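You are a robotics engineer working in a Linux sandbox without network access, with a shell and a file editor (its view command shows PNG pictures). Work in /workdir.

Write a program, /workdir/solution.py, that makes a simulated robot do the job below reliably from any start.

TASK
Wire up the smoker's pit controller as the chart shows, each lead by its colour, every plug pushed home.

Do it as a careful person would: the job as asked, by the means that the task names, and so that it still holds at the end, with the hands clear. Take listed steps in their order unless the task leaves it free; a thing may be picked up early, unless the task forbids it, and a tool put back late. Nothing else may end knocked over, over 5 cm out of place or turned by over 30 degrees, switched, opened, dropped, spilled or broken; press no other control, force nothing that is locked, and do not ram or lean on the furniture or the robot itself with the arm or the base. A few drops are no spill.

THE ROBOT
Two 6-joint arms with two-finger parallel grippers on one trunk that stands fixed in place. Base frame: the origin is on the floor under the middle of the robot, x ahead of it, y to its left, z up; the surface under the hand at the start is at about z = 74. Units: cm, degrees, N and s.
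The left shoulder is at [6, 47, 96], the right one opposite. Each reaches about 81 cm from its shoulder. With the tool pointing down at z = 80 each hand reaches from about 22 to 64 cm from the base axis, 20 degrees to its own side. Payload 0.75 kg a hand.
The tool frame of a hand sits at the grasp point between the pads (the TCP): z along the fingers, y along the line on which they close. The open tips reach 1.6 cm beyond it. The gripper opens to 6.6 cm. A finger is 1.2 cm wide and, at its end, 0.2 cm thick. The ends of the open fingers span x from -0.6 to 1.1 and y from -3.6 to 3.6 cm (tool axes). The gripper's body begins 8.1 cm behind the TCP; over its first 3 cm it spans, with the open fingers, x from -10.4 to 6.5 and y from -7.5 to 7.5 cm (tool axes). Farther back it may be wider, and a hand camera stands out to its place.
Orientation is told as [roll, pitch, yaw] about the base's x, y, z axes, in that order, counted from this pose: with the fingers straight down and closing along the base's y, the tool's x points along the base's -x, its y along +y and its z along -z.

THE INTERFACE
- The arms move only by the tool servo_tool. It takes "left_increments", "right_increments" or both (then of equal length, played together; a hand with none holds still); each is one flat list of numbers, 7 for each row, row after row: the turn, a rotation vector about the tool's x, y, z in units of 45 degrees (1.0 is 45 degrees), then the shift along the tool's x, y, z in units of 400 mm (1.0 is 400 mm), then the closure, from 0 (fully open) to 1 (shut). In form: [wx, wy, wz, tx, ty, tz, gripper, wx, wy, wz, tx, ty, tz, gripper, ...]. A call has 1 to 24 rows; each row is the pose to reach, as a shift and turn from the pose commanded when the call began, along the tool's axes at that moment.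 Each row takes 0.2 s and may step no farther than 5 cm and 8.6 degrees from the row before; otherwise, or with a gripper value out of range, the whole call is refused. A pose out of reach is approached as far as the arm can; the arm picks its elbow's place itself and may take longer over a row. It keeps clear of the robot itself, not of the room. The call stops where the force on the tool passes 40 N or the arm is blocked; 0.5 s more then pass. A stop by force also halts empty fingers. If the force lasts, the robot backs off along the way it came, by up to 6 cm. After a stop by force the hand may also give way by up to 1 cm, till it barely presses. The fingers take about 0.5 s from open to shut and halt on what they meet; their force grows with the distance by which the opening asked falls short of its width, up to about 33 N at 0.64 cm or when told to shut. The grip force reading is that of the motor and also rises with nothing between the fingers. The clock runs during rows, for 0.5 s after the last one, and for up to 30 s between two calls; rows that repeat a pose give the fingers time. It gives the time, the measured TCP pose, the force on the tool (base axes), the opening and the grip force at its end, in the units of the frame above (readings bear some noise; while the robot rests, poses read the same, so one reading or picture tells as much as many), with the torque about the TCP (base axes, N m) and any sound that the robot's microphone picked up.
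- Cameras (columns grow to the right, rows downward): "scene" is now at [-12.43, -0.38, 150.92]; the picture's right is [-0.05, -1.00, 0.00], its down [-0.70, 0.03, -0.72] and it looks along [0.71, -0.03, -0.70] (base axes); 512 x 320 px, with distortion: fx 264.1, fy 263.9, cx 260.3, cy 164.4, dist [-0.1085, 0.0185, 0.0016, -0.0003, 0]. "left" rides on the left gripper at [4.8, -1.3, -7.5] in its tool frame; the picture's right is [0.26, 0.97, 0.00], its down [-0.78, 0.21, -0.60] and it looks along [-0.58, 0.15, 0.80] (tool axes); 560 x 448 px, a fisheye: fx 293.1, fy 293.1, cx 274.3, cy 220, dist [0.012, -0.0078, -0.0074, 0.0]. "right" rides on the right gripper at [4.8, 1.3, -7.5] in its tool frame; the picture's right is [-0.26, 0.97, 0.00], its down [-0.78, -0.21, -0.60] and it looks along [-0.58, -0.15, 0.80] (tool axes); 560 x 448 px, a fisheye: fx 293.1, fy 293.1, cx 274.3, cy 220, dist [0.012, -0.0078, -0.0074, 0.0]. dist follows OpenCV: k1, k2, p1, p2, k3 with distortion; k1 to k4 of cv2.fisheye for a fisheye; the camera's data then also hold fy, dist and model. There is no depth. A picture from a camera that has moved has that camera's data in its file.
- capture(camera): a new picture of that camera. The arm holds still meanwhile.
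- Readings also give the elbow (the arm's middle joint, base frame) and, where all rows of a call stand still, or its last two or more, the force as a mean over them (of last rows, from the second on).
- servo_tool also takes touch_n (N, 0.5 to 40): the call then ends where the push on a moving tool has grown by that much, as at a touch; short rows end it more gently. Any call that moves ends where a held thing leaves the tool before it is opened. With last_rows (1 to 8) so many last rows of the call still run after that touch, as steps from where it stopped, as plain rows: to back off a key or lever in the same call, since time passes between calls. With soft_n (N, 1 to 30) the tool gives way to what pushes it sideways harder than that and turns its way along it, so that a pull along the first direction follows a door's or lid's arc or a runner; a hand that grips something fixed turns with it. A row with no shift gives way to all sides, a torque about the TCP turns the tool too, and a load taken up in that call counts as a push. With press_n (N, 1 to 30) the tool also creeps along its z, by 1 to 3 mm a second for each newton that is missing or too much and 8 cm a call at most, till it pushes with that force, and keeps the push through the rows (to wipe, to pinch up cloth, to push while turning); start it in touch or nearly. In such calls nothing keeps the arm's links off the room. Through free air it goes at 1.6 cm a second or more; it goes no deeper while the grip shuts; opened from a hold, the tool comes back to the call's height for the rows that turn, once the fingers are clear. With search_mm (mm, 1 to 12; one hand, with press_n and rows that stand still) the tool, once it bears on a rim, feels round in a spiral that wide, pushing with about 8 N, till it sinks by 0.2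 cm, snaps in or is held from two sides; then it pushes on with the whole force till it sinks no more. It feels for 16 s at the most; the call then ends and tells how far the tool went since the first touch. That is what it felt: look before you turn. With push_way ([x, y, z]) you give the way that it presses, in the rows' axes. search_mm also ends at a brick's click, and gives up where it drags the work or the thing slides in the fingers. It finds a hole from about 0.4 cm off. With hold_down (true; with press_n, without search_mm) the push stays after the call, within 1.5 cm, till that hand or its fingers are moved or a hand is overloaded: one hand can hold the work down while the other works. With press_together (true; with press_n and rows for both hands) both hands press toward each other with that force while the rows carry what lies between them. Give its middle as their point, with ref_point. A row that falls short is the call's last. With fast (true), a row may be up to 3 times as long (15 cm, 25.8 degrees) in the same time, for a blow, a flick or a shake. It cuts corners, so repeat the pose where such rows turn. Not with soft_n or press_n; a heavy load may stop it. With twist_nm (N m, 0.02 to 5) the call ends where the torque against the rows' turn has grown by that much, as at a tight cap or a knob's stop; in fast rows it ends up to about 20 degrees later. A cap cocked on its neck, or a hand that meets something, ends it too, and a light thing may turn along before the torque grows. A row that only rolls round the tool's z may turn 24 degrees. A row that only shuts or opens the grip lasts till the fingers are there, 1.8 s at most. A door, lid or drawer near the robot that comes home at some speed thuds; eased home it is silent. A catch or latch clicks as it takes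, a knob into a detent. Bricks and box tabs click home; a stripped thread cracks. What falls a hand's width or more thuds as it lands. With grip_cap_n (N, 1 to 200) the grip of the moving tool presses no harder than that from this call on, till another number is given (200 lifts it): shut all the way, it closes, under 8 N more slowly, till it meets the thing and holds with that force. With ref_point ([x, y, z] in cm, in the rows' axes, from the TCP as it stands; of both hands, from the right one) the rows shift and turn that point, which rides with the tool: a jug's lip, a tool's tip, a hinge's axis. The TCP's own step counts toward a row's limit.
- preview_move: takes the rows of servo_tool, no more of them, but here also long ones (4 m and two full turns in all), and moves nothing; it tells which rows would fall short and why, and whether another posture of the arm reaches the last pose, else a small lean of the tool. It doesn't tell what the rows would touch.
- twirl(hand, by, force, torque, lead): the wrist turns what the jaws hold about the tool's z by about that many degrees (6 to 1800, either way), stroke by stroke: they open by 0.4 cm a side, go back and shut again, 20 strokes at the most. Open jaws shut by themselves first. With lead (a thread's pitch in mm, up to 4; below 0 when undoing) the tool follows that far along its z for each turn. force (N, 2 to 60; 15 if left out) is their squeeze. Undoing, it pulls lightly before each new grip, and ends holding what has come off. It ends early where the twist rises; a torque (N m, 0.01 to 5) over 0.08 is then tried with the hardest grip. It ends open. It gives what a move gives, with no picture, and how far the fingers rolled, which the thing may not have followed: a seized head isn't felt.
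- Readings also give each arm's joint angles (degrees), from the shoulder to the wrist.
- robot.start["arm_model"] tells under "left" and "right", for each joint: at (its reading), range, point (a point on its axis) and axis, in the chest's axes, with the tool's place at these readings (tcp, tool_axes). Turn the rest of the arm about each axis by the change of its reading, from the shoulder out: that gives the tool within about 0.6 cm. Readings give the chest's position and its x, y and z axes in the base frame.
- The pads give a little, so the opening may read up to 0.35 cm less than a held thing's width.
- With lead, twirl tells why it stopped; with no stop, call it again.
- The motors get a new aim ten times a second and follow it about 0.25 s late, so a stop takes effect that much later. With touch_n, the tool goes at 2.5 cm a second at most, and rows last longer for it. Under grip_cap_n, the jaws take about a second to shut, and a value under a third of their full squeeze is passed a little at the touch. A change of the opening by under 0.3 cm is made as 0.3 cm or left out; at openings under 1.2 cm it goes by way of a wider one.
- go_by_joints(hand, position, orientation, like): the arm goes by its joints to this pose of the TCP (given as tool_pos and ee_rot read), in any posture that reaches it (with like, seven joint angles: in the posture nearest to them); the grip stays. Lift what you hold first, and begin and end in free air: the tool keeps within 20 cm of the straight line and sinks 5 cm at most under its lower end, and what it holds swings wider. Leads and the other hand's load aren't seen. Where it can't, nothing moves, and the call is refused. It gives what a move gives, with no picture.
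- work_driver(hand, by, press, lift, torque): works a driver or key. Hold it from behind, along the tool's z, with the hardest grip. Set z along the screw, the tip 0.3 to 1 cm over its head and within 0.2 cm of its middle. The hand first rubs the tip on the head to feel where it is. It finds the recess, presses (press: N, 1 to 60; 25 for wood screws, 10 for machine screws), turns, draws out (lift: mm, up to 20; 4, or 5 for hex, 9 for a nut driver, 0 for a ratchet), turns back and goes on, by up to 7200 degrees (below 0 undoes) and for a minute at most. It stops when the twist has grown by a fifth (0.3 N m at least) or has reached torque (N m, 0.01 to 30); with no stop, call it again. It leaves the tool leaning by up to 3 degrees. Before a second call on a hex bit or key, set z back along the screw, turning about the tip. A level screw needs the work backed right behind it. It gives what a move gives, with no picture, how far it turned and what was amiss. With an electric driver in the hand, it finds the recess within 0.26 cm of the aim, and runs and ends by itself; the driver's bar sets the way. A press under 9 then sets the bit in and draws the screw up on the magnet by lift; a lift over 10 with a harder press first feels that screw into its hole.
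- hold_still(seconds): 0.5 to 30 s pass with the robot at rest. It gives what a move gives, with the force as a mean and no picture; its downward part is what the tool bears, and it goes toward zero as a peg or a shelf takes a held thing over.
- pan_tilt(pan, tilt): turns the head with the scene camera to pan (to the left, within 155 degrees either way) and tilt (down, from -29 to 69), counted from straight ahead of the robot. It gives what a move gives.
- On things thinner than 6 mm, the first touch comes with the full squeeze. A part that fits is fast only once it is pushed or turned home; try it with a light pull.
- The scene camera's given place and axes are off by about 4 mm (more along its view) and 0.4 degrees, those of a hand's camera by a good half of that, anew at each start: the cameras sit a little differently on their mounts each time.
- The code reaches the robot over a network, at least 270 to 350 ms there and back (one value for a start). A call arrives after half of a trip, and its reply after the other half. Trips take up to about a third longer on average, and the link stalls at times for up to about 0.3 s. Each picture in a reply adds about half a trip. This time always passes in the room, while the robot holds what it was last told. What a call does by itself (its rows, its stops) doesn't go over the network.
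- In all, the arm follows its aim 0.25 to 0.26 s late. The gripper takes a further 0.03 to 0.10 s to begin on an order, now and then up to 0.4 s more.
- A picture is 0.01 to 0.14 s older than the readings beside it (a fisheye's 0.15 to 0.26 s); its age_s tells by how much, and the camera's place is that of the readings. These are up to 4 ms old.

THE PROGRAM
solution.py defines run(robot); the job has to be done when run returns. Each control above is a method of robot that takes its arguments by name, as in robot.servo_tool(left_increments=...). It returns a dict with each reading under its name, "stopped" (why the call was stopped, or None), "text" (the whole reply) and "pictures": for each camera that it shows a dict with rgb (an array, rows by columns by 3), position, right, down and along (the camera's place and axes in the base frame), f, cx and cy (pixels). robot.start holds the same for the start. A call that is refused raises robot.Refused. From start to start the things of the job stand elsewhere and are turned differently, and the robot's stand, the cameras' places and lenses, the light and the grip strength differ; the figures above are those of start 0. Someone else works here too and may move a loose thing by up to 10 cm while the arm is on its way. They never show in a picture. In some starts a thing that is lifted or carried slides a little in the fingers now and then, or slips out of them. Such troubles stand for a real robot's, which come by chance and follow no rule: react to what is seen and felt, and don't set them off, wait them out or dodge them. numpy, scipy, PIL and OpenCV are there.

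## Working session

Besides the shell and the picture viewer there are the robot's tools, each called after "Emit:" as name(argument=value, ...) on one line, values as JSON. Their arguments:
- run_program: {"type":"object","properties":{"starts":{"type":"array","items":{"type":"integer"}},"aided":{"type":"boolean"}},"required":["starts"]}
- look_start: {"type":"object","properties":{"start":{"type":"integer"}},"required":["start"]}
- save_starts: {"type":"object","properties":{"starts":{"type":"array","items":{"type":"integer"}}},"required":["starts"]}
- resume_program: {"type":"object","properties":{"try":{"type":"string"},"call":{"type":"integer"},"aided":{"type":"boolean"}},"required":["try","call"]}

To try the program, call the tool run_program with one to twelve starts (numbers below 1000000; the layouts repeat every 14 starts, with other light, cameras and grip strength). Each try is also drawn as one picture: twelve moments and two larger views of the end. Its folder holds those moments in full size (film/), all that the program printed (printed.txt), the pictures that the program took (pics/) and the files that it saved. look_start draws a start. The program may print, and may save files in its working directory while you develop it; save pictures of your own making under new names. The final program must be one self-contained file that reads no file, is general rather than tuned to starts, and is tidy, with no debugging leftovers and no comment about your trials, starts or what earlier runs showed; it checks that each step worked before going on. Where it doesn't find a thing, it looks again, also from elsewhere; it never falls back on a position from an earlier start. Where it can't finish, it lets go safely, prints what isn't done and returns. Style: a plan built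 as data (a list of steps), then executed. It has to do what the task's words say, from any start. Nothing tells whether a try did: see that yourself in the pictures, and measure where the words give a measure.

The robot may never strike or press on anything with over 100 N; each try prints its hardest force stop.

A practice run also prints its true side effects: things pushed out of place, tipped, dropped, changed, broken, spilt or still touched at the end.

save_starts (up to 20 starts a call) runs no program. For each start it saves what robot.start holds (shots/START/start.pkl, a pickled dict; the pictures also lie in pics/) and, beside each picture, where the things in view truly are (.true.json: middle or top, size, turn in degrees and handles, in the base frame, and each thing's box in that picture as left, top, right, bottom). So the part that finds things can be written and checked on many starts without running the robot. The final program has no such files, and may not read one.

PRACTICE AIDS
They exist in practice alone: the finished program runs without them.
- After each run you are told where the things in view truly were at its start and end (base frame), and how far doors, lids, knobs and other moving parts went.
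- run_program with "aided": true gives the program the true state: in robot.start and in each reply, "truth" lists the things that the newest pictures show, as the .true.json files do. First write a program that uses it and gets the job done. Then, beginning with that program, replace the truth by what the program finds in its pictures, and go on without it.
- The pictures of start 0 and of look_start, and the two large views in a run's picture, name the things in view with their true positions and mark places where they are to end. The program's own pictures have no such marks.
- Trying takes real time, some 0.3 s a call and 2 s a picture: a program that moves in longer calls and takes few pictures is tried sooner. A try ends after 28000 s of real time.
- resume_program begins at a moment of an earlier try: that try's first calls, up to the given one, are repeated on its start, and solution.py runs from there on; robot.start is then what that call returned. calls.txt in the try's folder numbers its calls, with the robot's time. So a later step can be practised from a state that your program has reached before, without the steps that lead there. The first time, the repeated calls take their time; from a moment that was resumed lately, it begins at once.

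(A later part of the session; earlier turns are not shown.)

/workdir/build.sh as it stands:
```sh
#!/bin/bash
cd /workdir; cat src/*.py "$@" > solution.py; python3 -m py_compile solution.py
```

```bash
cd /workdir && cat src/10_base.py src/50_scene.py src/55_grip.py dev_hooks.py dev_job.py
```

```text
import collections
import contextlib
import functools
import itertools

import cv2
import numpy as np
from scipy import ndimage
from scipy.linalg import block_diag
from scipy.spatial.transform import Rotation

# Lengths are in cm and angles in degrees. Poses are 4 x 4 matrices.
# The board frame has its origin in the controller's MEAT socket, x into the
# sockets, y to the left and z up.

# What the chart asks for: the two sockets that each lead joins.
CHART = {
    "red": ("battery OUT", "controller POWER"),
    "yellow": ("hub PIT", "controller PIT"),
    "green": ("hub MEAT", "controller MEAT"),
    "black": ("blower FAN", "controller FAN"),
    "blue": ("damper MOTOR", "controller DAMPER"),
}

# The build of the board.
SOCKET_Y = {
    "battery OUT": 30.5, "hub PIT": 21.7, "hub MEAT": 17.3,
    "controller POWER": 8.4, "controller PIT": 4.2, "controller MEAT": 0.0,
    "controller FAN": -4.2, "controller DAMPER": -8.4,
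    "blower FAN": -19.0, "damper MOTOR": -32.0,
}
SOCKET_HEIGHT = 78.5
TABLE, TABLE_EDGE = -4.5, -31
PLATE = 1.03
CASES = [(28.3, 38.0, 7.5), (15.2, 24.2, 3.8), (-10.9, 10.9, 9.4), (-23.7, -14.8, 10.4), (-36.3, -28.5, 6.0)]  # y, y, top

# The build of the plugs. A plug's frame lies in the middle of its body, x towards its tip.
BODY_LENGTH, BODY_HEIGHT, BODY_ROUNDING, BOOT_LENGTH = 2.8, 1.3, 0.25, 0.9
LYING_HEIGHT = TABLE + BODY_HEIGHT / 2
BODY_WIDTH = {"red": 1.3, "yellow": 1.3, "green": 1.3, "black": 1.3, "blue": 1.6}
PIN_LENGTH = {"red": 0.9, "yellow": 1.4, "green": 1.4, "black": 0.9, "blue": 1.3}


# ---------------------------------------------------------------- poses

def rotation(vector):
    return cv2.Rodrigues(np.radians(np.asarray(vector, float)))[0]


def rotation_vector(matrix):
    skew = np.array([matrix[2, 1] - matrix[1, 2], matrix[0, 2] - matrix[2, 0], matrix[1, 0] - matrix[0, 1]]) / 2
    sine, cosine = np.linalg.norm(skew), (np.trace(matrix) - 1) / 2
    if cosine < -0.9:
        return np.degrees(cv2.Rodrigues(np.ascontiguousarray(matrix))[0].ravel())
    return np.degrees(skew * np.arctan2(sine, cosine) / max(sine, 1e-12))


def pose(place=(0, 0, 0), axes=np.eye(3)):
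    result = np.eye(4)
    result[:3, :3], result[:3, 3] = axes, place
    return result


def motion(six):
    """The pose of a shift (three numbers) and a rotation vector (three more)."""
    return pose(six[:3], rotation(six[3:]))


def difference(a, b):
    """The six numbers for which a @ motion(them) is b."""
    step = inverse(a) @ b
    return np.r_[step[:3, 3], rotation_vector(step[:3, :3])]


def shortfall(goal, a):
    """The shift and the turn, along the axes of the frame that both are given in, which take `a` to `goal`."""
    return np.r_[goal[:3, 3] - a[:3, 3], rotation_vector(goal[:3, :3] @ a[:3, :3].T)]


def inverse(a):
    return pose(-a[:3, :3].T @ a[:3, 3], a[:3, :3].T)


def carry(a, points):
    return np.asarray(points, float) @ a[:3, :3].T + a[:3, 3]


def angles(roll=0.0, pitch=0.0, yaw=0.0):
    return rotation([0, 0, yaw]) @ rotation([0, pitch, 0]) @ rotation([roll, 0, 0])


def tool_axes(roll=0.0, pitch=0.0, yaw=0.0):
    return angles(roll, pitch, yaw) @ np.diag([-1.0, 1.0, -1.0])


def squared_up(matrix):
    u, _, vt = np.linalg.svd(matrix)
    return u @ vt


def unit(vectors):
    return vectors / np.maximum(np.linalg.norm(vectors, axis=-1, keepdims=True), 1e-9)


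def heading(a):
    return np.degrees(np.arctan2(a[1, 0], a[0, 0]))


def tilt(a):
    """How far the x axis points down."""
    return -np.degrees(np.arcsin(np.clip(a[2, 0], -1, 1)))


def roll_of(a):
    return np.degrees(np.arctan2(a[2, 1], a[2, 2]))


def levelled(a):
    return pose(a[:3, 3], angles(yaw=heading(a)))


def raised(a, height):
    return pose([0, 0, height]) @ a


def distance(a, b):
    return np.linalg.norm(a[:3, 3] - b[:3, 3])


def wrapped(angle):
    return (angle + 180) % 360 - 180


class Trouble(Exception):
    """A step did not work."""


# ---------------------------------------------------------------- the head camera

def find_board(view):
    """The board's x, y and yaw in the base frame, by its row of white plates, or None."""
    step = 0.2
    xs, ys = np.arange(40, 68, step), np.arange(-56, 56, step)
    white = np.log(top_view(view, view.rgb.min(-1), xs, ys, SOCKET_HEIGHT)[0] + 40)
    white = cv2.GaussianBlur(white, (0, 0), 0.6 / step) - cv2.GaussianBlur(white, (0, 0), 1.6 / step)
    best = (0.0, None)
    for yaw in np.arange(-10, 10.1, 0.5):
        layers = np.array([np.roll(white, tuple(-np.round(socket[:2] / step).astype(int)), (0, 1))
                           for socket in SOCKETS @ angles(yaw=yaw).T])
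        score = np.minimum(layers, 0.15).mean(0) * (np.abs(ys) < 20)
        row, column = np.unravel_index(np.argmax(score), score.shape)
        if score[row, column] > best[0]:
            best = (score[row, column], np.array([xs[row], ys[column], SOCKET_HEIGHT, yaw]))
    return best[1] if best[0] > 0.05 else None


# ---------------------------------------------------------------- ways to hold a plug

PITCHES = range(14, 43, 4)
HOVER = pose([-2.4, 0, -4])     # from the tool's pose at a plug to the one from which that plug is measured
PLUGGED_LENGTH = BODY_LENGTH + BOOT_LENGTH

# Where along a plug it is gripped, how high over the table the fingers then end, and how thick the part is.
Hold = collections.namedtuple("Hold", "along height thickness")
Way = collections.namedtuple("Way", "ease hand pitch")
# A plug in a hand: its colour and the socket that it is meant for.
Errand = collections.namedtuple("Errand", "colour socket")


def holds_on(colour):
    """The usual hold on a plug, and others for when that one fails: the last ones are on its boot and its cord."""
    width = BODY_WIDTH[colour]
    return [Hold(0, 0.35, width), Hold(0.4, 0.7, width), Hold(-0.7, 0.5, width), Hold(-1.5, 0.35, 1), Hold(-2.8, 0.2, 0.5)]


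@functools.cache
def grip_pose(pitch, turn=0, height=0.35):
    """The tool's pose in the frame of a lying plug: its fingers lean back by `pitch` and end `height` over the table."""
    axes = tool_axes(pitch=-pitch)
    heel = np.array([-0.35, 0, height - BODY_HEIGHT / 2])
    return pose(axes=angles(yaw=turn)) @ pose(heel - axes @ FINGER_HEEL, axes)


def squared(colour, plug):
    """The frame by which a plug is gripped. It follows the plug's roll only in part: shutting the fingers does the rest."""
    period = 90 if BODY_WIDTH[colour] == BODY_HEIGHT else 180
    roll = (roll_of(plug) + period / 2) % period - period / 2
    return pose(plug[:3, 3], angles(np.clip(roll, -18, 18), tilt(plug), heading(plug)))


def laid_flat(plug):
    return lying(*plug[:2, 3], heading(plug))


def over_table(tool):
    """The tool's pose, raised if its open fingers would touch the table."""
    lowest = carry(tool, FINGER_HEEL + [[x, y, 0] for x in (-1, 0) for y in (-1.3, 1.3)])[:, 2].min()
    return raised(tool, max(0, TABLE + 0.2 - lowest))


def clear_of_table(colour, tool, held):
    """The tool's pose, raised until neither the gripper nor the plug in it is below the table."""
    ends = carry(tool @ held, [tip_of(colour), [-BODY_LENGTH / 2 - BOOT_LENGTH, 0, 0]])
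    body = carry(tool, GRIPPER[GRIPPER[:, 2] < -6])
    return raised(tool, max(0, LYING_HEIGHT - ends[:, 2].min(), TABLE + 0.7 - body[:, 2].min()))


def tip_of(colour):
    return np.array([BODY_LENGTH / 2 + PIN_LENGTH[colour], 0, 0])


def before_socket(colour, socket, gap, offset=(0, 0)):
    """The pose of a plug whose tip is `gap` short of the socket's plate."""
    return pose([-gap, SOCKET_Y[socket] + offset[0], offset[1]] - tip_of(colour))


def in_socket(colour, socket):
    return before_socket(colour, socket, -PIN_LENGTH[colour])


def collides(tool, plugged=(), slack=0.0):
    """Whether the gripper would meet the table, a case or the plug in one of these sockets."""
    x, y, z = carry(tool, GRIPPER).T
    blocks = [(0, *case) for case in CASES]
    blocks += [(-PLUGGED_LENGTH - 0.3, SOCKET_Y[name] - 1.2, SOCKET_Y[name] + 1.2, 1) for name in plugged]
    return z[GRIPPER[:, 2] < -6].min() < TABLE + 1 or any(
        ((x > front + slack) & (y > low - 0.5) & (y < high + 0.5) & (z < top - slack)).any()
        for front, low, high, top in blocks)


def ease_at(hand, tool, plugged=(), slack=0.0):
    return -9 if collides(tool, plugged, slack) else hand.ease(tool)


def ease_of_plugging(hand, colour, socket, grip, slack=0.0):
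    return min(ease_at(hand, in_socket(colour, socket) @ grip, slack=slack), hand.ease(before_socket(colour, socket, 4) @ grip))


def ways_into(hands, colour, socket):
    """The ways in which a plug can be brought into this socket."""
    eases = [(ease_of_plugging(hand, colour, socket, grip_pose(pitch)), hand, pitch) for hand in hands for pitch in PITCHES]
    return [Way(ease - 0.02 * abs(pitch - 30), hand, pitch) for ease, hand, pitch in eases if ease > 0]


def aloft(tool):
    """The nearest pose to this one from which the gripper can move sideways freely."""
    back = min(0, -8 - tool[0, 3])
    x, _, z = carry(tool, GRIPPER).T
    return pose([back, 0, max(0, 5 - tool[2, 3], *(11 - z[x + back > -1.5]))]) @ tool

# ---- development hooks
import pickle, time as _time
np.set_printoptions(suppress=True, precision=2, linewidth=200)
DEV=dict(log=[],calls=[],truth={},n=0)
_f=open('dbg.txt','w')
def dbg(*a):
    print(*a,file=_f,flush=True)
class Spy:
    def __init__(s,r): s._r=r; s.calls=0; s.t=0
    def __getattr__(s,k):
        v=getattr(s._r,k)
        if k in('start','Refused'): return v
        def f(**kw):
            o=v(**kw); s.calls+=1; DEV['n']=s.calls
            if 'time' in o: s.t=o['time']; DEV['calls'].append((s.calls,k,kw,{a:b for a,b in o.items() if a not in('pictures','truth','arm_model')}))
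            if 'truth' in o: DEV['truth']=o['truth']
            if k=='capture': DEV['pic']=o['pictures'][kw['camera']]
            extra=[l for l in o['text'].split('\n') if not l.startswith(('time:','left_','right_','chest','head pan','taken','left joints','right joints','stops so far'))]
            if extra: dbg('   #%d'%s.calls,extra)
            return o
        return f
def tool_str(T):
    from scipy.spatial.transform import Rotation as Rot
    return '%s %s'%(T[:3,3].round(2),Rot.from_matrix(T[:3,:3]@np.diag([-1.,1,-1])).as_euler('xyz',degrees=True).round(1))
def plug_str(T):
    from scipy.spatial.transform import Rotation as Rot
    return '%s %s'%(T[:3,3].round(2),Rot.from_matrix(T[:3,:3]).as_euler('xyz',degrees=True).round(1))
def true_plugs(colour):
    T=DEV['truth']; T=T['things'] if isinstance(T,dict) else T
    return [t for t in T if t['name']==colour+' plug']
def snap(hand,tag,**kw):
    DEV['log'].append(dict(n=DEV['n'],tag=tag,pic=DEV['pic'],truth=DEV['truth'],hand=hand.name,mount=hand.mount,tool=hand.tool,opening=hand.opening,state=hand.state,doubt=hand.doubt,joints=hand.joints,**kw))
_look=Hand.look
def look(self,*a,**k):
    t0=self.tool; v=_look(self,*a,**k)
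    dbg('  #%d look %s %s jump %s'%(DEV['n'],self.name,'' if v.located else 'LOST',difference(t0,self.tool)))
    snap(self,'look'); return v
Hand.look=look
def dump(): pickle.dump(DEV['log'],open('log.pkl','wb')); pickle.dump(DEV['calls'],open('calls.pkl','wb'))

NAMES=[s[0].__name__ for s in PLAN]
def true_near(hand,colour,P,r=4):
    if not DEV['truth']: return None
    B=hand.board_of(hand.state);p=carry(B,P[:3,3]);T=true_plugs(colour)
    if not T: return None
    t=min(T,key=lambda t:np.linalg.norm(t['centre']-p))
    return 'true %s %.0f tilt %s mine %s'%(t['centre'],wrapped(t['yaw']+90),90-t['tilt'],p.round(1).tolist())
def show(a):
    if isinstance(a,Hand): return a.name+('' if a.held is None else ':%s:%s'%a.errand[:2])
    if isinstance(a,np.ndarray) and a.shape==(4,4): return plug_str(a)
    if isinstance(a,Hold): return 'hold%.1f'%a.along
    if isinstance(a,(list,tuple)): return '['+' '.join(show(x) for x in a[:4])+']' if len(a)<5 else '[..]'
    if isinstance(a,View): return 'view'
    if isinstance(a,float): return '%.2f'%a
    return str(a)
def trace(cls,name,args=True):
    f=getattr(cls,name); static=isinstance(cls.__dict__[name],staticmethod)
    def g(*a,**k):
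        t0=_time.process_time()
        if args: dbg('#%d t=%.0f %s(%s)'%(DEV['n'],DEV['spy'].t,name,', '.join(show(x) for x in (a if static else a[1:]))))
        try: r=f(*a,**k)
        except Trouble as e: dbg('   !! %s: %s'%(name,e)); raise
        if r is not None and not isinstance(r,View): dbg('   -> %s %s'%(name,show(r)))
        return r
    setattr(cls,name,staticmethod(g) if static else g)
for n in 'calibrate survey locate examine pick lift lay_down insert plug_in gap_at snap_in press_home let_go take_hold put_away withdraw tow check_wiring part lay_out'.split():
    if hasattr(Job,n): trace(Job,n)
for n in 'choose watch_plug'.split(): trace(Job,n,False)
_fp=fit_plug
def fit_plug(view,colour,expected,spread,reaches,hidden=None):
    P,f=_fp(view,colour,expected,spread,reaches,hidden)
    if DEV.get('quiet'): return P,f
    dbg('     fit',colour,f.values,'%d/%d'%(len(f.matched),f.expected),plug_str(P),true_near(DEV['hand'],colour,P))
    DEV['log'][-1].setdefault('fits',[]).append((colour,P,expected))
    return P,f
_mp=measure_plug
def measure_plug(views,colour,rough):
    DEV['quiet']=1;P=_mp(views,colour,rough);DEV['quiet']=0
    f=_fp(views,colour,P,[.01]*6,(2,))[1]
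    dbg('     measured',colour,'%d/%d'%(len(f.matched),f.expected),plug_str(P),true_near(DEV['hand'],colour,P))
    DEV['log'][-1].setdefault('fits',[]).append((colour,P,rough));DEV['log'][-2].setdefault('fits',[]).append((colour,P,rough))
    return P
_read=Hand.read
def read(self,reply):
    DEV['hand']=self;_read(self,reply);self.torque=np.array(reply[self.name+'_torque']);self.force=np.array(reply[self.name+'_force'],float)
Hand.read=read
_lean=Hand.lean
def lean(self,point,forces):
    _lean(self,point,forces);c,s=self.errand;held=self.held
    dbg('     #%d lean'%DEV['n'],forces[-1][0],'F',self.force,'T',self.torque,'tip',carry(self.tool@held,tip_of(c))-[0,SOCKET_Y[s],0],'snap' if self.heard_snap else '','STOP' if self.stopped else '')
Hand.lean=lean
def creep(self,*goals):
    for goal in goals:
        self.move(goal,speed=0.6);dbg('     #%d creep err'%DEV['n'],carry(self.tool,FINGER_HEEL)-carry(goal,FINGER_HEEL),'F',self.force,'T',self.torque,'trim',self.trim[:3])
Hand.creep=creep
_ct=Job.contact
def contact(self,*a):
    r=_ct(self,*a);dbg('   contact',a,r);return r
Job.contact=contact
_sf=Hand.set_fingers
def set_fingers(self,o):
    _sf(self,o);dbg('     #%d fingers %.1f -> %.2f'%(DEV['n'],o,self.opening),'F',self.force,'q',self.joints.round())
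Hand.set_fingers=set_fingers
PLAN=[(getattr(Job,n),*s[1:]) for n,s in zip(NAMES,PLAN)]
_run=run
def run(robot):
    robot=DEV['spy']=Spy(robot)
    try: _run(robot)
    finally:
        dump();dbg('END t=%.0f calls=%d cpu=%.0f'%(robot.t,robot.calls,_time.process_time()))
_cr=Job.crossed
def crossed(self,plug):
    r=_cr(self,plug);dbg('   crossed',r);return r
Job.crossed=crossed

trace(Hand,'command_outright')
```

```bash
cd /workdir && cat src/20_view.py src/30_plug.py
```

```text
# ---------------------------------------------------------------- pictures

class View:
    """One picture with its lens."""

    def __init__(self, picture):
        self.rgb = cv2.GaussianBlur(picture["rgb"].astype(np.float32), (0, 0), 0.7)
        self.size = np.array(self.rgb.shape[1::-1])
        self.focal = np.array([picture["f"], picture.get("fy", picture["f"])])
        self.centre = np.array([picture["cx"], picture["cy"]])
        self.dist = np.asarray(picture.get("dist", np.zeros(5)), float)
        self.fisheye = picture.get("model") == "fisheye"
        axes = np.column_stack([picture["right"], picture["down"], picture["along"]])
        self.camera = self.given = pose(picture["position"], squared_up(axes))
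        self.hidden = np.zeros(self.rgb.shape[:2], np.uint8)

    def colours(self):
        return colour_channels(self)

    def pixels(self, points):
        """Where points, given in the camera's frame, lie in the picture."""
        k = self.dist
        if self.fisheye:
            radius = np.hypot(points[..., 0], points[..., 1]) + 1e-9
            theta = np.minimum(np.arctan2(radius, points[..., 2]), 1.4)
            bent = theta * np.polyval([k[3], k[2], k[1], k[0], 1], theta ** 2)
            flat = points[..., :2] * (bent / radius)[..., None]
        else:
            x, y = points[..., 0] / points[..., 2], points[..., 1] / points[..., 2]
            r2 = x * x + y * y
            gain = np.polyval([k[4], k[1], k[0], 1], r2)
            flat = np.stack([x * gain + 2 * k[2] * x * y + k[3] * (r2 + 2 * x * x),
                             y * gain + 2 * k[3] * x * y + k[2] * (r2 + 2 * y * y)], -1)
        return flat * self.focal + self.centre

    def shows(self, uv, margin=3, hidden=None):
        """Which pixels lie within the picture and are not hidden."""
        inside = ((uv > margin) & (uv < self.size - 1 - margin)).all(-1)
        if self.fisheye:
            inside &= np.linalg.norm(uv - self.centre, axis=-1) < 1.03 * self.focal[0] - margin
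        index = np.clip(np.round(uv).astype(int), 0, self.size - 1)
        return inside & ((self.hidden if hidden is None else hidden)[index[..., 1], index[..., 0]] == 0)

    def shadow(self, corners):
        """The mask of a convex solid whose corners are given in the camera's frame."""
        corners = np.asarray(corners)
        rays = unit(corners)
        axis = unit(rays.mean(0))
        across = unit(np.cross(axis, [0, 1, 0]))
        flat = rays @ np.column_stack([across, np.cross(axis, across)]) / np.maximum(rays @ axis, 0.05)[:, None]
        ring = corners[cv2.convexHull(flat.astype(np.float32), returnPoints=False)[:, 0]]
        share = np.linspace(0, 1, 8, endpoint=False)[None, :, None]
        rim = ring[:, None] * (1 - share) + np.roll(ring, -1, 0)[:, None] * share
        mask = np.zeros_like(self.hidden)
        return cv2.fillPoly(mask, [np.round(self.pixels(rim.reshape(-1, 3))).astype(np.int32)], 1)


def top_view(view, image, xs, ys, z):
    """An image of the view as laid on the level plane at height z, with rows along xs and columns along ys."""
    x, y = np.meshgrid(xs, ys, indexing="ij")
    uv = view.pixels(carry(inverse(view.camera), np.stack([x, y, np.full_like(x, z)], -1))).astype(np.float32)
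    return cv2.remap(image, uv[..., 0], uv[..., 1], cv2.INTER_LINEAR), view.shows(uv)


class Outline:
    """Points on the edges of a thing. Across each, its channel rises towards `rise`."""

    def __init__(self):
        self.rows = np.zeros((0, 11))

    def line(self, a, b, rise, count, channel=0, noise=0.5):
        a, b = np.array(a, float), np.array(b, float)
        points = a + np.outer((np.arange(count) + 0.5) / count, b - a)
        rest = np.tile(np.r_[unit(b - a), rise, channel, noise], (count, 1))
        self.rows = np.vstack([self.rows, np.hstack([points, rest])])

    def panel(self, y0, y1, z0, z1, corner, counts, channel=0, sign=1):
        """A rectangle on the front of the board."""
        for z, way in ((z0, sign), (z1, -sign)):
            self.line([0, y0 + corner, z], [0, y1 - corner, z], [0, 0, way], counts[0], channel)
        for y, way in ((y0, sign), (y1, -sign)):
            self.line([0, y, z0 + corner], [0, y, z1 - corner], [0, way, 0], counts[1], channel)


# A thing in a view: `place` turns some numbers into its pose in the camera's frame, and `outline` turns that pose
# into the rows of an Outline. `hidden`, unless it is None, replaces the view's own mask.
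Sight = collections.namedtuple("Sight", "view channels outline place hidden")


def find_edges(sight, numbers, reach):
    """Looks across each outline point for its edge."""
    view, channels, hidden, seen = sight.view, sight.channels, sight.hidden, sight.place(numbers)
    rows = sight.outline(seen)
    uv = view.pixels(carry(seen, rows[:, :3]))
    along = unit(view.pixels(carry(seen, rows[:, :3] + 0.1 * rows[:, 3:6])) - uv)
    across = np.column_stack([-along[:, 1], along[:, 0]])
    rise = ((view.pixels(carry(seen, rows[:, :3] + 0.1 * rows[:, 6:9])) - uv) * across).sum(1)
    across *= np.sign(rise)[:, None]
    usable = view.shows(uv, 5, hidden) & (np.abs(rise) > 0.3)
    rows, uv, along, across = rows[usable], uv[usable], along[usable], across[usable]
    steps = np.arange(-reach - 2, reach + 2.1, 0.5)
    spread = np.outer(1.6 * rows[:, 10], [-2, -1, 0, 1, 2])
    grid = (uv[:, None, None] + steps[None, :, None, None] * across[:, None, None]
            + spread[:, None, :, None] * along[:, None, None])
    layer = np.broadcast_to(rows[:, 9, None, None], grid.shape[:3])
    profile = ndimage.map_coordinates(channels, [layer, grid[..., 1], grid[..., 0]], order=1, mode="nearest").mean(2)
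    slope = profile[:, 6:] - profile[:, :-6]
    before, middle, after, steps = slope[:, :-2], slope[:, 1:-1], slope[:, 2:], steps[4:-4]
    peaks = (middle > before) & (middle >= after) & (middle > 0.55)
    best = np.arange(len(uv)), np.argmax(peaks * np.minimum(middle, 1.5) * np.exp(-0.5 * (steps / reach) ** 2), 1)
    bend = np.minimum(before[best] - 2 * middle[best] + after[best], -1e-6)
    edge = uv + (steps[best[1]] + 0.25 * (before[best] - after[best]) / bend)[:, None] * across
    found = peaks[best] & view.shows(edge, 3, hidden)
    return rows[found], edge[found], across[found], len(rows)


class Fit:
    """Fits the numbers that place a thing to its edges in one sight or more.

    The numbers are expected near zero with the covariance `prior`.
    Blur may shift all edges inwards or outwards alike, by about `swell` pixels.
    """

    def __init__(self, sights, prior, reaches, start=None, swell=0.01):
        def misses(numbers):
            return numbers[-1] + np.concatenate([
                ((sight.view.pixels(carry(sight.place(numbers[:-1]), points[:, :3])) - edge) * across).sum(1)
                for sight, (points, edge, across, _) in zip(sights, edges)])

        firmness = block_diag(np.linalg.inv(prior), swell ** -2)
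        values = np.r_[np.zeros(len(prior)) if start is None else start, 0.0]
        for reach in reaches:
            edges = [find_edges(sight, values[:-1], reach) for sight in sights]
            rows, miss = np.vstack([found[0] for found in edges]), misses(values)
            slopes = np.column_stack([(misses(values + 0.01 * e) - miss) / 0.01 for e in np.eye(len(values))])
            for scale in (0.8, 0.5, 0.35, 0.35):
                weight = 1 / (1 + (miss / (scale * reach)) ** 2) ** 2 / (rows[:, 10] * max(1, reach / 3)) ** 2
                information = slopes.T @ (weight[:, None] * slopes) + firmness
                values = values - np.linalg.solve(information, slopes.T @ (weight * miss) + firmness @ values)
                miss = misses(values)
        self.values, self.covariance = values[:-1], np.linalg.inv(information)[:-1, :-1]
        self.matched, self.expected = rows[np.abs(miss) < 2.2 * rows[:, 10]], sum(found[3] for found in edges)
        self.share, self.score = len(self.matched) / max(self.expected, 1), 2 * len(self.matched) - self.expected


# ---------------------------------------------------------------- the board and the fingers

def board_outline():
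    outline = Outline()
    for name, y in SOCKET_Y.items():
        outline.panel(y - PLATE, y + PLATE, -PLATE, PLATE, 0.25, (5, 5))
        if name in CHART["blue"]:
            outline.panel(y - 0.64, y + 0.64, -0.45, 0.45, 0.15, (2, 1), sign=-1)
    outline.panel(-2.49, 9.11, 3.48, 6.95, 0.3, (14, 5), channel=1)
    for y in (-4.56, -6.55, -8.55):
        outline.panel(y - 0.85, y + 0.85, 4.18, 6.25, 0.3, (2, 2), channel=1)
    for low, high, _ in CASES:
        outline.line([0, low + 0.5, -3.13], [0, high - 0.5, -3.13], [0, 0, -1], int(high - low), 2, 1.0)
    outline.line([-0.53, -39.5, -4.37], [-0.53, 41, -4.37], [0, 0, 1], 64, 2, 1.0)
    return outline.rows


BOARD_OUTLINE = board_outline()
SOCKETS = np.array([[0, y, 0] for y in SOCKET_Y.values()])


def board_channels(view):
    """Channels in which the white plates, the display and the yellowish board stand out."""
    red, green, blue = np.moveaxis(view.rgb, -1, 0)
    return np.stack([view.rgb.min(-1) / 55, np.log(green + 10) / 0.35,
                     (2 * green - red - blue) / (red + green + blue + 20) / 0.05])


def finger_outline(opening):
    outline = Outline()
    for side in (1, -1):
        def at(x, y, z):
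            return [x, side * (y + opening / 2), z]
        outline.line(at(-0.18, 0.0, 1.58), at(-2.15, 0.55, -3.96), [-1, 0, 0], 16)
        outline.line(at(0.82, 0.27, 1.57), at(1.45, 1.53, -1.48), [1, side, 0], 10)
        outline.line(at(0.0, 0.0, 1.635), at(0.65, 0.02, 1.655), [0, -0.3 * side, 1], 3)
    return outline.rows


# A finger as convex parts in the tool's frame, y counted outwards from the pad.
FINGER_PARTS = [
    np.array([[-0.16, 0, 1.63], [0.81, 0, 1.66], [0.78, 0.2, 1.75], [-3.0, 0.78, -6.4], [2.0, 0.6, -5.0],
              [1.9, 2.4, -3.6], [-3.0, 2.6, -6.4]]),
    np.array([[x, y, z] for y in (0.8, 2.7) for x, z in ((2.0, -3.7), (2.7, -4.6), (2.5, -5.5), (1.2, -7.6), (-3.0, -7.6))]),
]
FINGER_HEEL = np.array([0.81, 0.0, 1.68])


def finger_mask(view, mount, opening, sides, margin):
    mask = np.zeros_like(view.hidden)
    for side in sides:
        for part in FINGER_PARTS:
            mask |= view.shadow(carry(inverse(mount), (part + [0, opening / 2, 0]) * [1, side, 1]))
    return cv2.dilate(mask, np.ones((2 * margin + 1, 2 * margin + 1), np.uint8))


# ---------------------------------------------------------------- plugs in pictures

# Tints are log(red / green) and log(green / blue). A lead's channel rises from 0 to 1 between
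# the two shares given of the way from the table's tint to the lead's.
WOOD_TINT = np.array([0.25, 0.28])
LEAD_TINTS = {
    "red": ((1.06, 0.12), 0.15, 0.9),
    "yellow": ((0.2, 1.1), 0.35, 0.95),
    "green": ((-0.64, 0.55), 0.2, 0.9),
    "blue": ((-0.43, -0.53), 0.35, 0.9),
    "black": ((0.04, 0.01), 0.25, 0.85),
}
CELL = 0.15
PLUG_SCORE, CLEAR_SCORE = 0.36, 0.5


def rounded_box(length, width, height, radius):
    ways = np.array([[a, b, c] for a in (0, 1) for b in (0, 1) for c in (0, 1) if a + b + c], float)
    corner = np.array([length, width, height]) / 2 - radius + radius * unit(ways)
    return np.vstack([corner * [a, b, c] for a in (-1, 1) for b in (-1, 1) for c in (-1, 1)])


@functools.cache
def plug_parts(colour):
    """The body, the boot and the first bit of cord of a plug, as convex solids."""
    ring = np.radians(np.arange(0, 360, 22.5))
    boot = [[x, radius * np.cos(a), radius * np.sin(a)] for a in ring
            for x, radius in ((-BODY_LENGTH / 2, 0.47), (-BODY_LENGTH / 2 - BOOT_LENGTH, 0.32))]
    cord = [[x, 0.23 * np.cos(a), 0.23 * np.sin(a)] for a in ring for x in (-2.1, -3.2)]
    return rounded_box(BODY_LENGTH, BODY_WIDTH[colour], BODY_HEIGHT, BODY_ROUNDING), np.array(boot), np.array(cord)


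def plug_outline(view, colour, seen):
    """The silhouette of a plug that has the pose `seen` in the camera's frame."""
    outline = Outline()
    parts = plug_parts(colour)
    towards = unit(seen[:3, 3])
    across = unit(np.cross(towards, [0, 1, 0]))
    axes = np.column_stack([across, np.cross(towards, across), towards])

    def flat(points):
        local = carry(seen, points) @ axes
        return (view.focal[0] * local[:, :2] / local[:, 2:]).astype(np.float32)

    rims = [cv2.convexHull(flat(part)) for part in parts]
    for index, part in enumerate(parts[:2]):
        first, corners = len(outline.rows), flat(part)
        ring = cv2.convexHull(corners, returnPoints=False)[:, 0]
        for a, b in zip(ring, np.roll(ring, -1)):
            count = int(np.linalg.norm(corners[a] - corners[b]) / 2.5 + 0.3)
            if count:
                normal = unit(np.cross(part[b] - part[a], part[a] - inverse(seen)[:3, 3]))
                outline.line(part[a], part[b], normal * np.sign(normal @ (part.mean(0) - part[a])), count, 0, 0.6)
        if len(outline.rows) > first:
            free = [all(cv2.pointPolygonTest(rim, tuple(map(float, point)), True) < -1.5
                        for other, rim in enumerate(rims) if other != index)
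                    for point in flat(outline.rows[first:, :3])]
            outline.rows = np.vstack([outline.rows[:first], outline.rows[first:][free]])
    return outline.rows


def colour_channels(view):
    """For each lead a channel that is about 1 on that lead and about 0 on the table and on the other leads."""
    logs = np.log(view.rgb + 12)
    tint = logs[..., :2] - logs[..., 1:]
    level, (red, green, blue) = view.rgb.max(-1), np.moveaxis(view.rgb, -1, 0)
    grid = np.arange(-20, -2, 0.5), np.arange(-12, 12, 0.5) + view.camera[1, 3]
    samples, shown = top_view(view, np.dstack([tint, level]), *grid, TABLE)
    wood = np.median(samples[shown], 0) if shown.sum() > 50 else np.r_[WOOD_TINT, 160]
    tint = tint - np.clip(wood[:2], WOOD_TINT - 0.1, WOOD_TINT + 0.1)
    channels = {}
    for colour, (lead, low, high) in LEAD_TINTS.items():
        way = lead - WOOD_TINT
        along, aside = tint @ way / (way @ way), np.abs(tint @ unit(way[::-1] * [-1, 1]))
        channel = np.clip((along - low) / (high - low), 0, 1) * np.clip(2.5 - aside / (0.1 + 0.12 * way @ way), 0, 1)
        if colour == "black":
            channel *= np.clip(4 - 1.8 * along, 0, 1) * np.clip(2.6 - 2.6 * level / max(wood[2], 120), 0, 1)
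        if colour == "yellow":      # It turns pale in strong light, and nearly white in a glare.
            pale = np.clip((green - blue - np.abs(red - green) - 35) / 40, 0, 1)
            glaring = np.clip((np.minimum(red, green) - 234) / 12, 0, 1) * np.clip((green - blue - 14) / 12, 0, 1)
            channel = np.max([channel, pale, glaring], 0)
        channels[colour] = channel.astype(np.float32)
    return channels


def fit_plug(views, colour, expected, spread, reaches, hidden=None):
    """Fits a plug near the pose `expected`; `spread` is the doubt about that pose, along and about the plug's axes."""
    def sight(view):
        seen = inverse(view.camera) @ expected
        return Sight(view, 2.2 * view.colours[colour][None], lambda at: plug_outline(view, colour, at),
                     lambda six: seen @ motion(six), hidden)

    fit = Fit([sight(view) for view in views], np.diag(np.square(spread)), reaches, swell=0.5)
    return expected @ motion(fit.values), fit


def lying(x, y, yaw):
    return pose([x, y, LYING_HEIGHT], angles(yaw=yaw))


def plug_pattern(colour, plug, eye, size):
    """Weights that add up to 1 on a plug's shape, as seen from `eye` and laid on the table, and to -1 around it."""
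    shape = np.zeros((size, size), np.uint8)
    for part in plug_parts(colour):
        points = carry(plug, part)
        flat = eye + (points - eye) * (eye[2] - LYING_HEIGHT) / (eye[2] - points[:, 2:])
        cells = 16 * ((flat[:, 1::-1] - plug[1::-1, 3]) / CELL + size // 2)
        cv2.fillConvexPoly(shape, cv2.convexHull(np.round(cells).astype(np.int32)), 1, shift=4)
    around = cv2.dilate(shape, cv2.getStructuringElement(cv2.MORPH_ELLIPSE, (9, 9))) - shape
    return (shape / shape.sum() - around / around.sum()).astype(np.float32)


def find_plugs(view, colour, least_in_view=0.96):
    """The plugs of this colour, taken as lying flat on the table: (score, pose), the clearest first."""
    eye = view.camera[:3, 3]
    reach = 4 + 1.3 * (eye[2] - TABLE)
    xs = np.arange(max(eye[0] - reach, TABLE_EDGE - 1.5), min(eye[0] + 1.5 * reach, -0.6), CELL)
    ys = np.arange(max(eye[1] - reach, -64), min(eye[1] + reach, 64), CELL)
    lead, shown = top_view(view, view.colours[colour], xs, ys, LYING_HEIGHT)
    size, slack = 51, 7
    rim = size // 2 + slack
    lead, shown = np.pad(lead * shown, rim), np.pad(shown, rim)
    thick = cv2.GaussianBlur(lead, (0, 0), 0.45 / CELL)
    peaks = np.argwhere((thick > 0.42) & (thick == ndimage.maximum_filter(thick, int(2 / CELL))))
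    found = []
    for row, column in sorted(peaks, key=lambda peak: -thick[tuple(peak)])[:8]:
        window = np.s_[row - rim:row + rim + 1, column - rim:column + rim + 1]
        x, y = xs[0] + (row - rim) * CELL, ys[0] + (column - rim) * CELL
        best = (0, None, 0)
        for yaw in range(-180, 180, 12):
            pattern = plug_pattern(colour, lying(x, y, yaw), eye, size)
            scores = cv2.matchTemplate(lead[window], pattern, cv2.TM_CCORR)
            i, j = np.unravel_index(np.argmax(scores), scores.shape)
            if scores[i, j] > best[0]:
                either_way = (pattern > 0) | (pattern[::-1, ::-1] > 0)
                in_view = shown[window][i:i + size, j:j + size][either_way].mean()
                best = (scores[i, j], lying(x + (i - slack) * CELL, y + (j - slack) * CELL, yaw), in_view)
        if best[0] > PLUG_SCORE and best[2] > least_in_view:
            found.append(best[:2])
    return distinct(found)


def distinct(found):
    """Keeps the clearest of the finds that lie at the same place."""
    kept = []
    for score, plug in sorted(found, key=lambda find: -find[0]):
        if all(distance(plug, other) > 1.6 for _, other in kept):
            kept.append((score, plug))
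    return kept


def measure_plug(views, colour, rough):
    """The pose of a plug on the table from close views. Its cord may hold it on its nose or on an edge.

    `rough` is its pose as found in the first view, taken as lying flat.
    """
    flat, best = fit_plug(views, colour, rough, [0.4, 0.4, 0.05, 1, 1, 6], (10, 6, 4, 2))
    plug = lying(*flat[:2, 3], heading(flat))
    if best.share > 0.88:
        return plug
    eye, score = views[0].camera[:3, 3], best.score + 0.12 * best.expected
    for height, nose_down in ((0.2, 0), (0.7, 12), (1.3, 28), (2.0, 45), (2.6, 15)):
        middle = rough[:3, 3] + (eye - rough[:3, 3]) * height / (eye[2] - LYING_HEIGHT)
        for roll, turn in ((0, 0), (45, 0), (0, 40), (0, -40), (0, 180)):
            guess = pose(middle, angles(roll, nose_down, heading(rough) + turn))
            other, fit = fit_plug(views, colour, guess, [0.6, 0.5, 0.5, 20, 12, 20], (14, 9, 6, 4, 2))
            if fit.score > score and other[2, 3] > LYING_HEIGHT - 0.3:
                plug, score = other, fit.score
    return plug
```

```bash
cd /workdir && ./build.sh dev_hooks.py dev_job.py && rm -rf v/src_021 && cp -r src v/src_021 && wc -l solution.py
```

```text
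1653 solution.py
```

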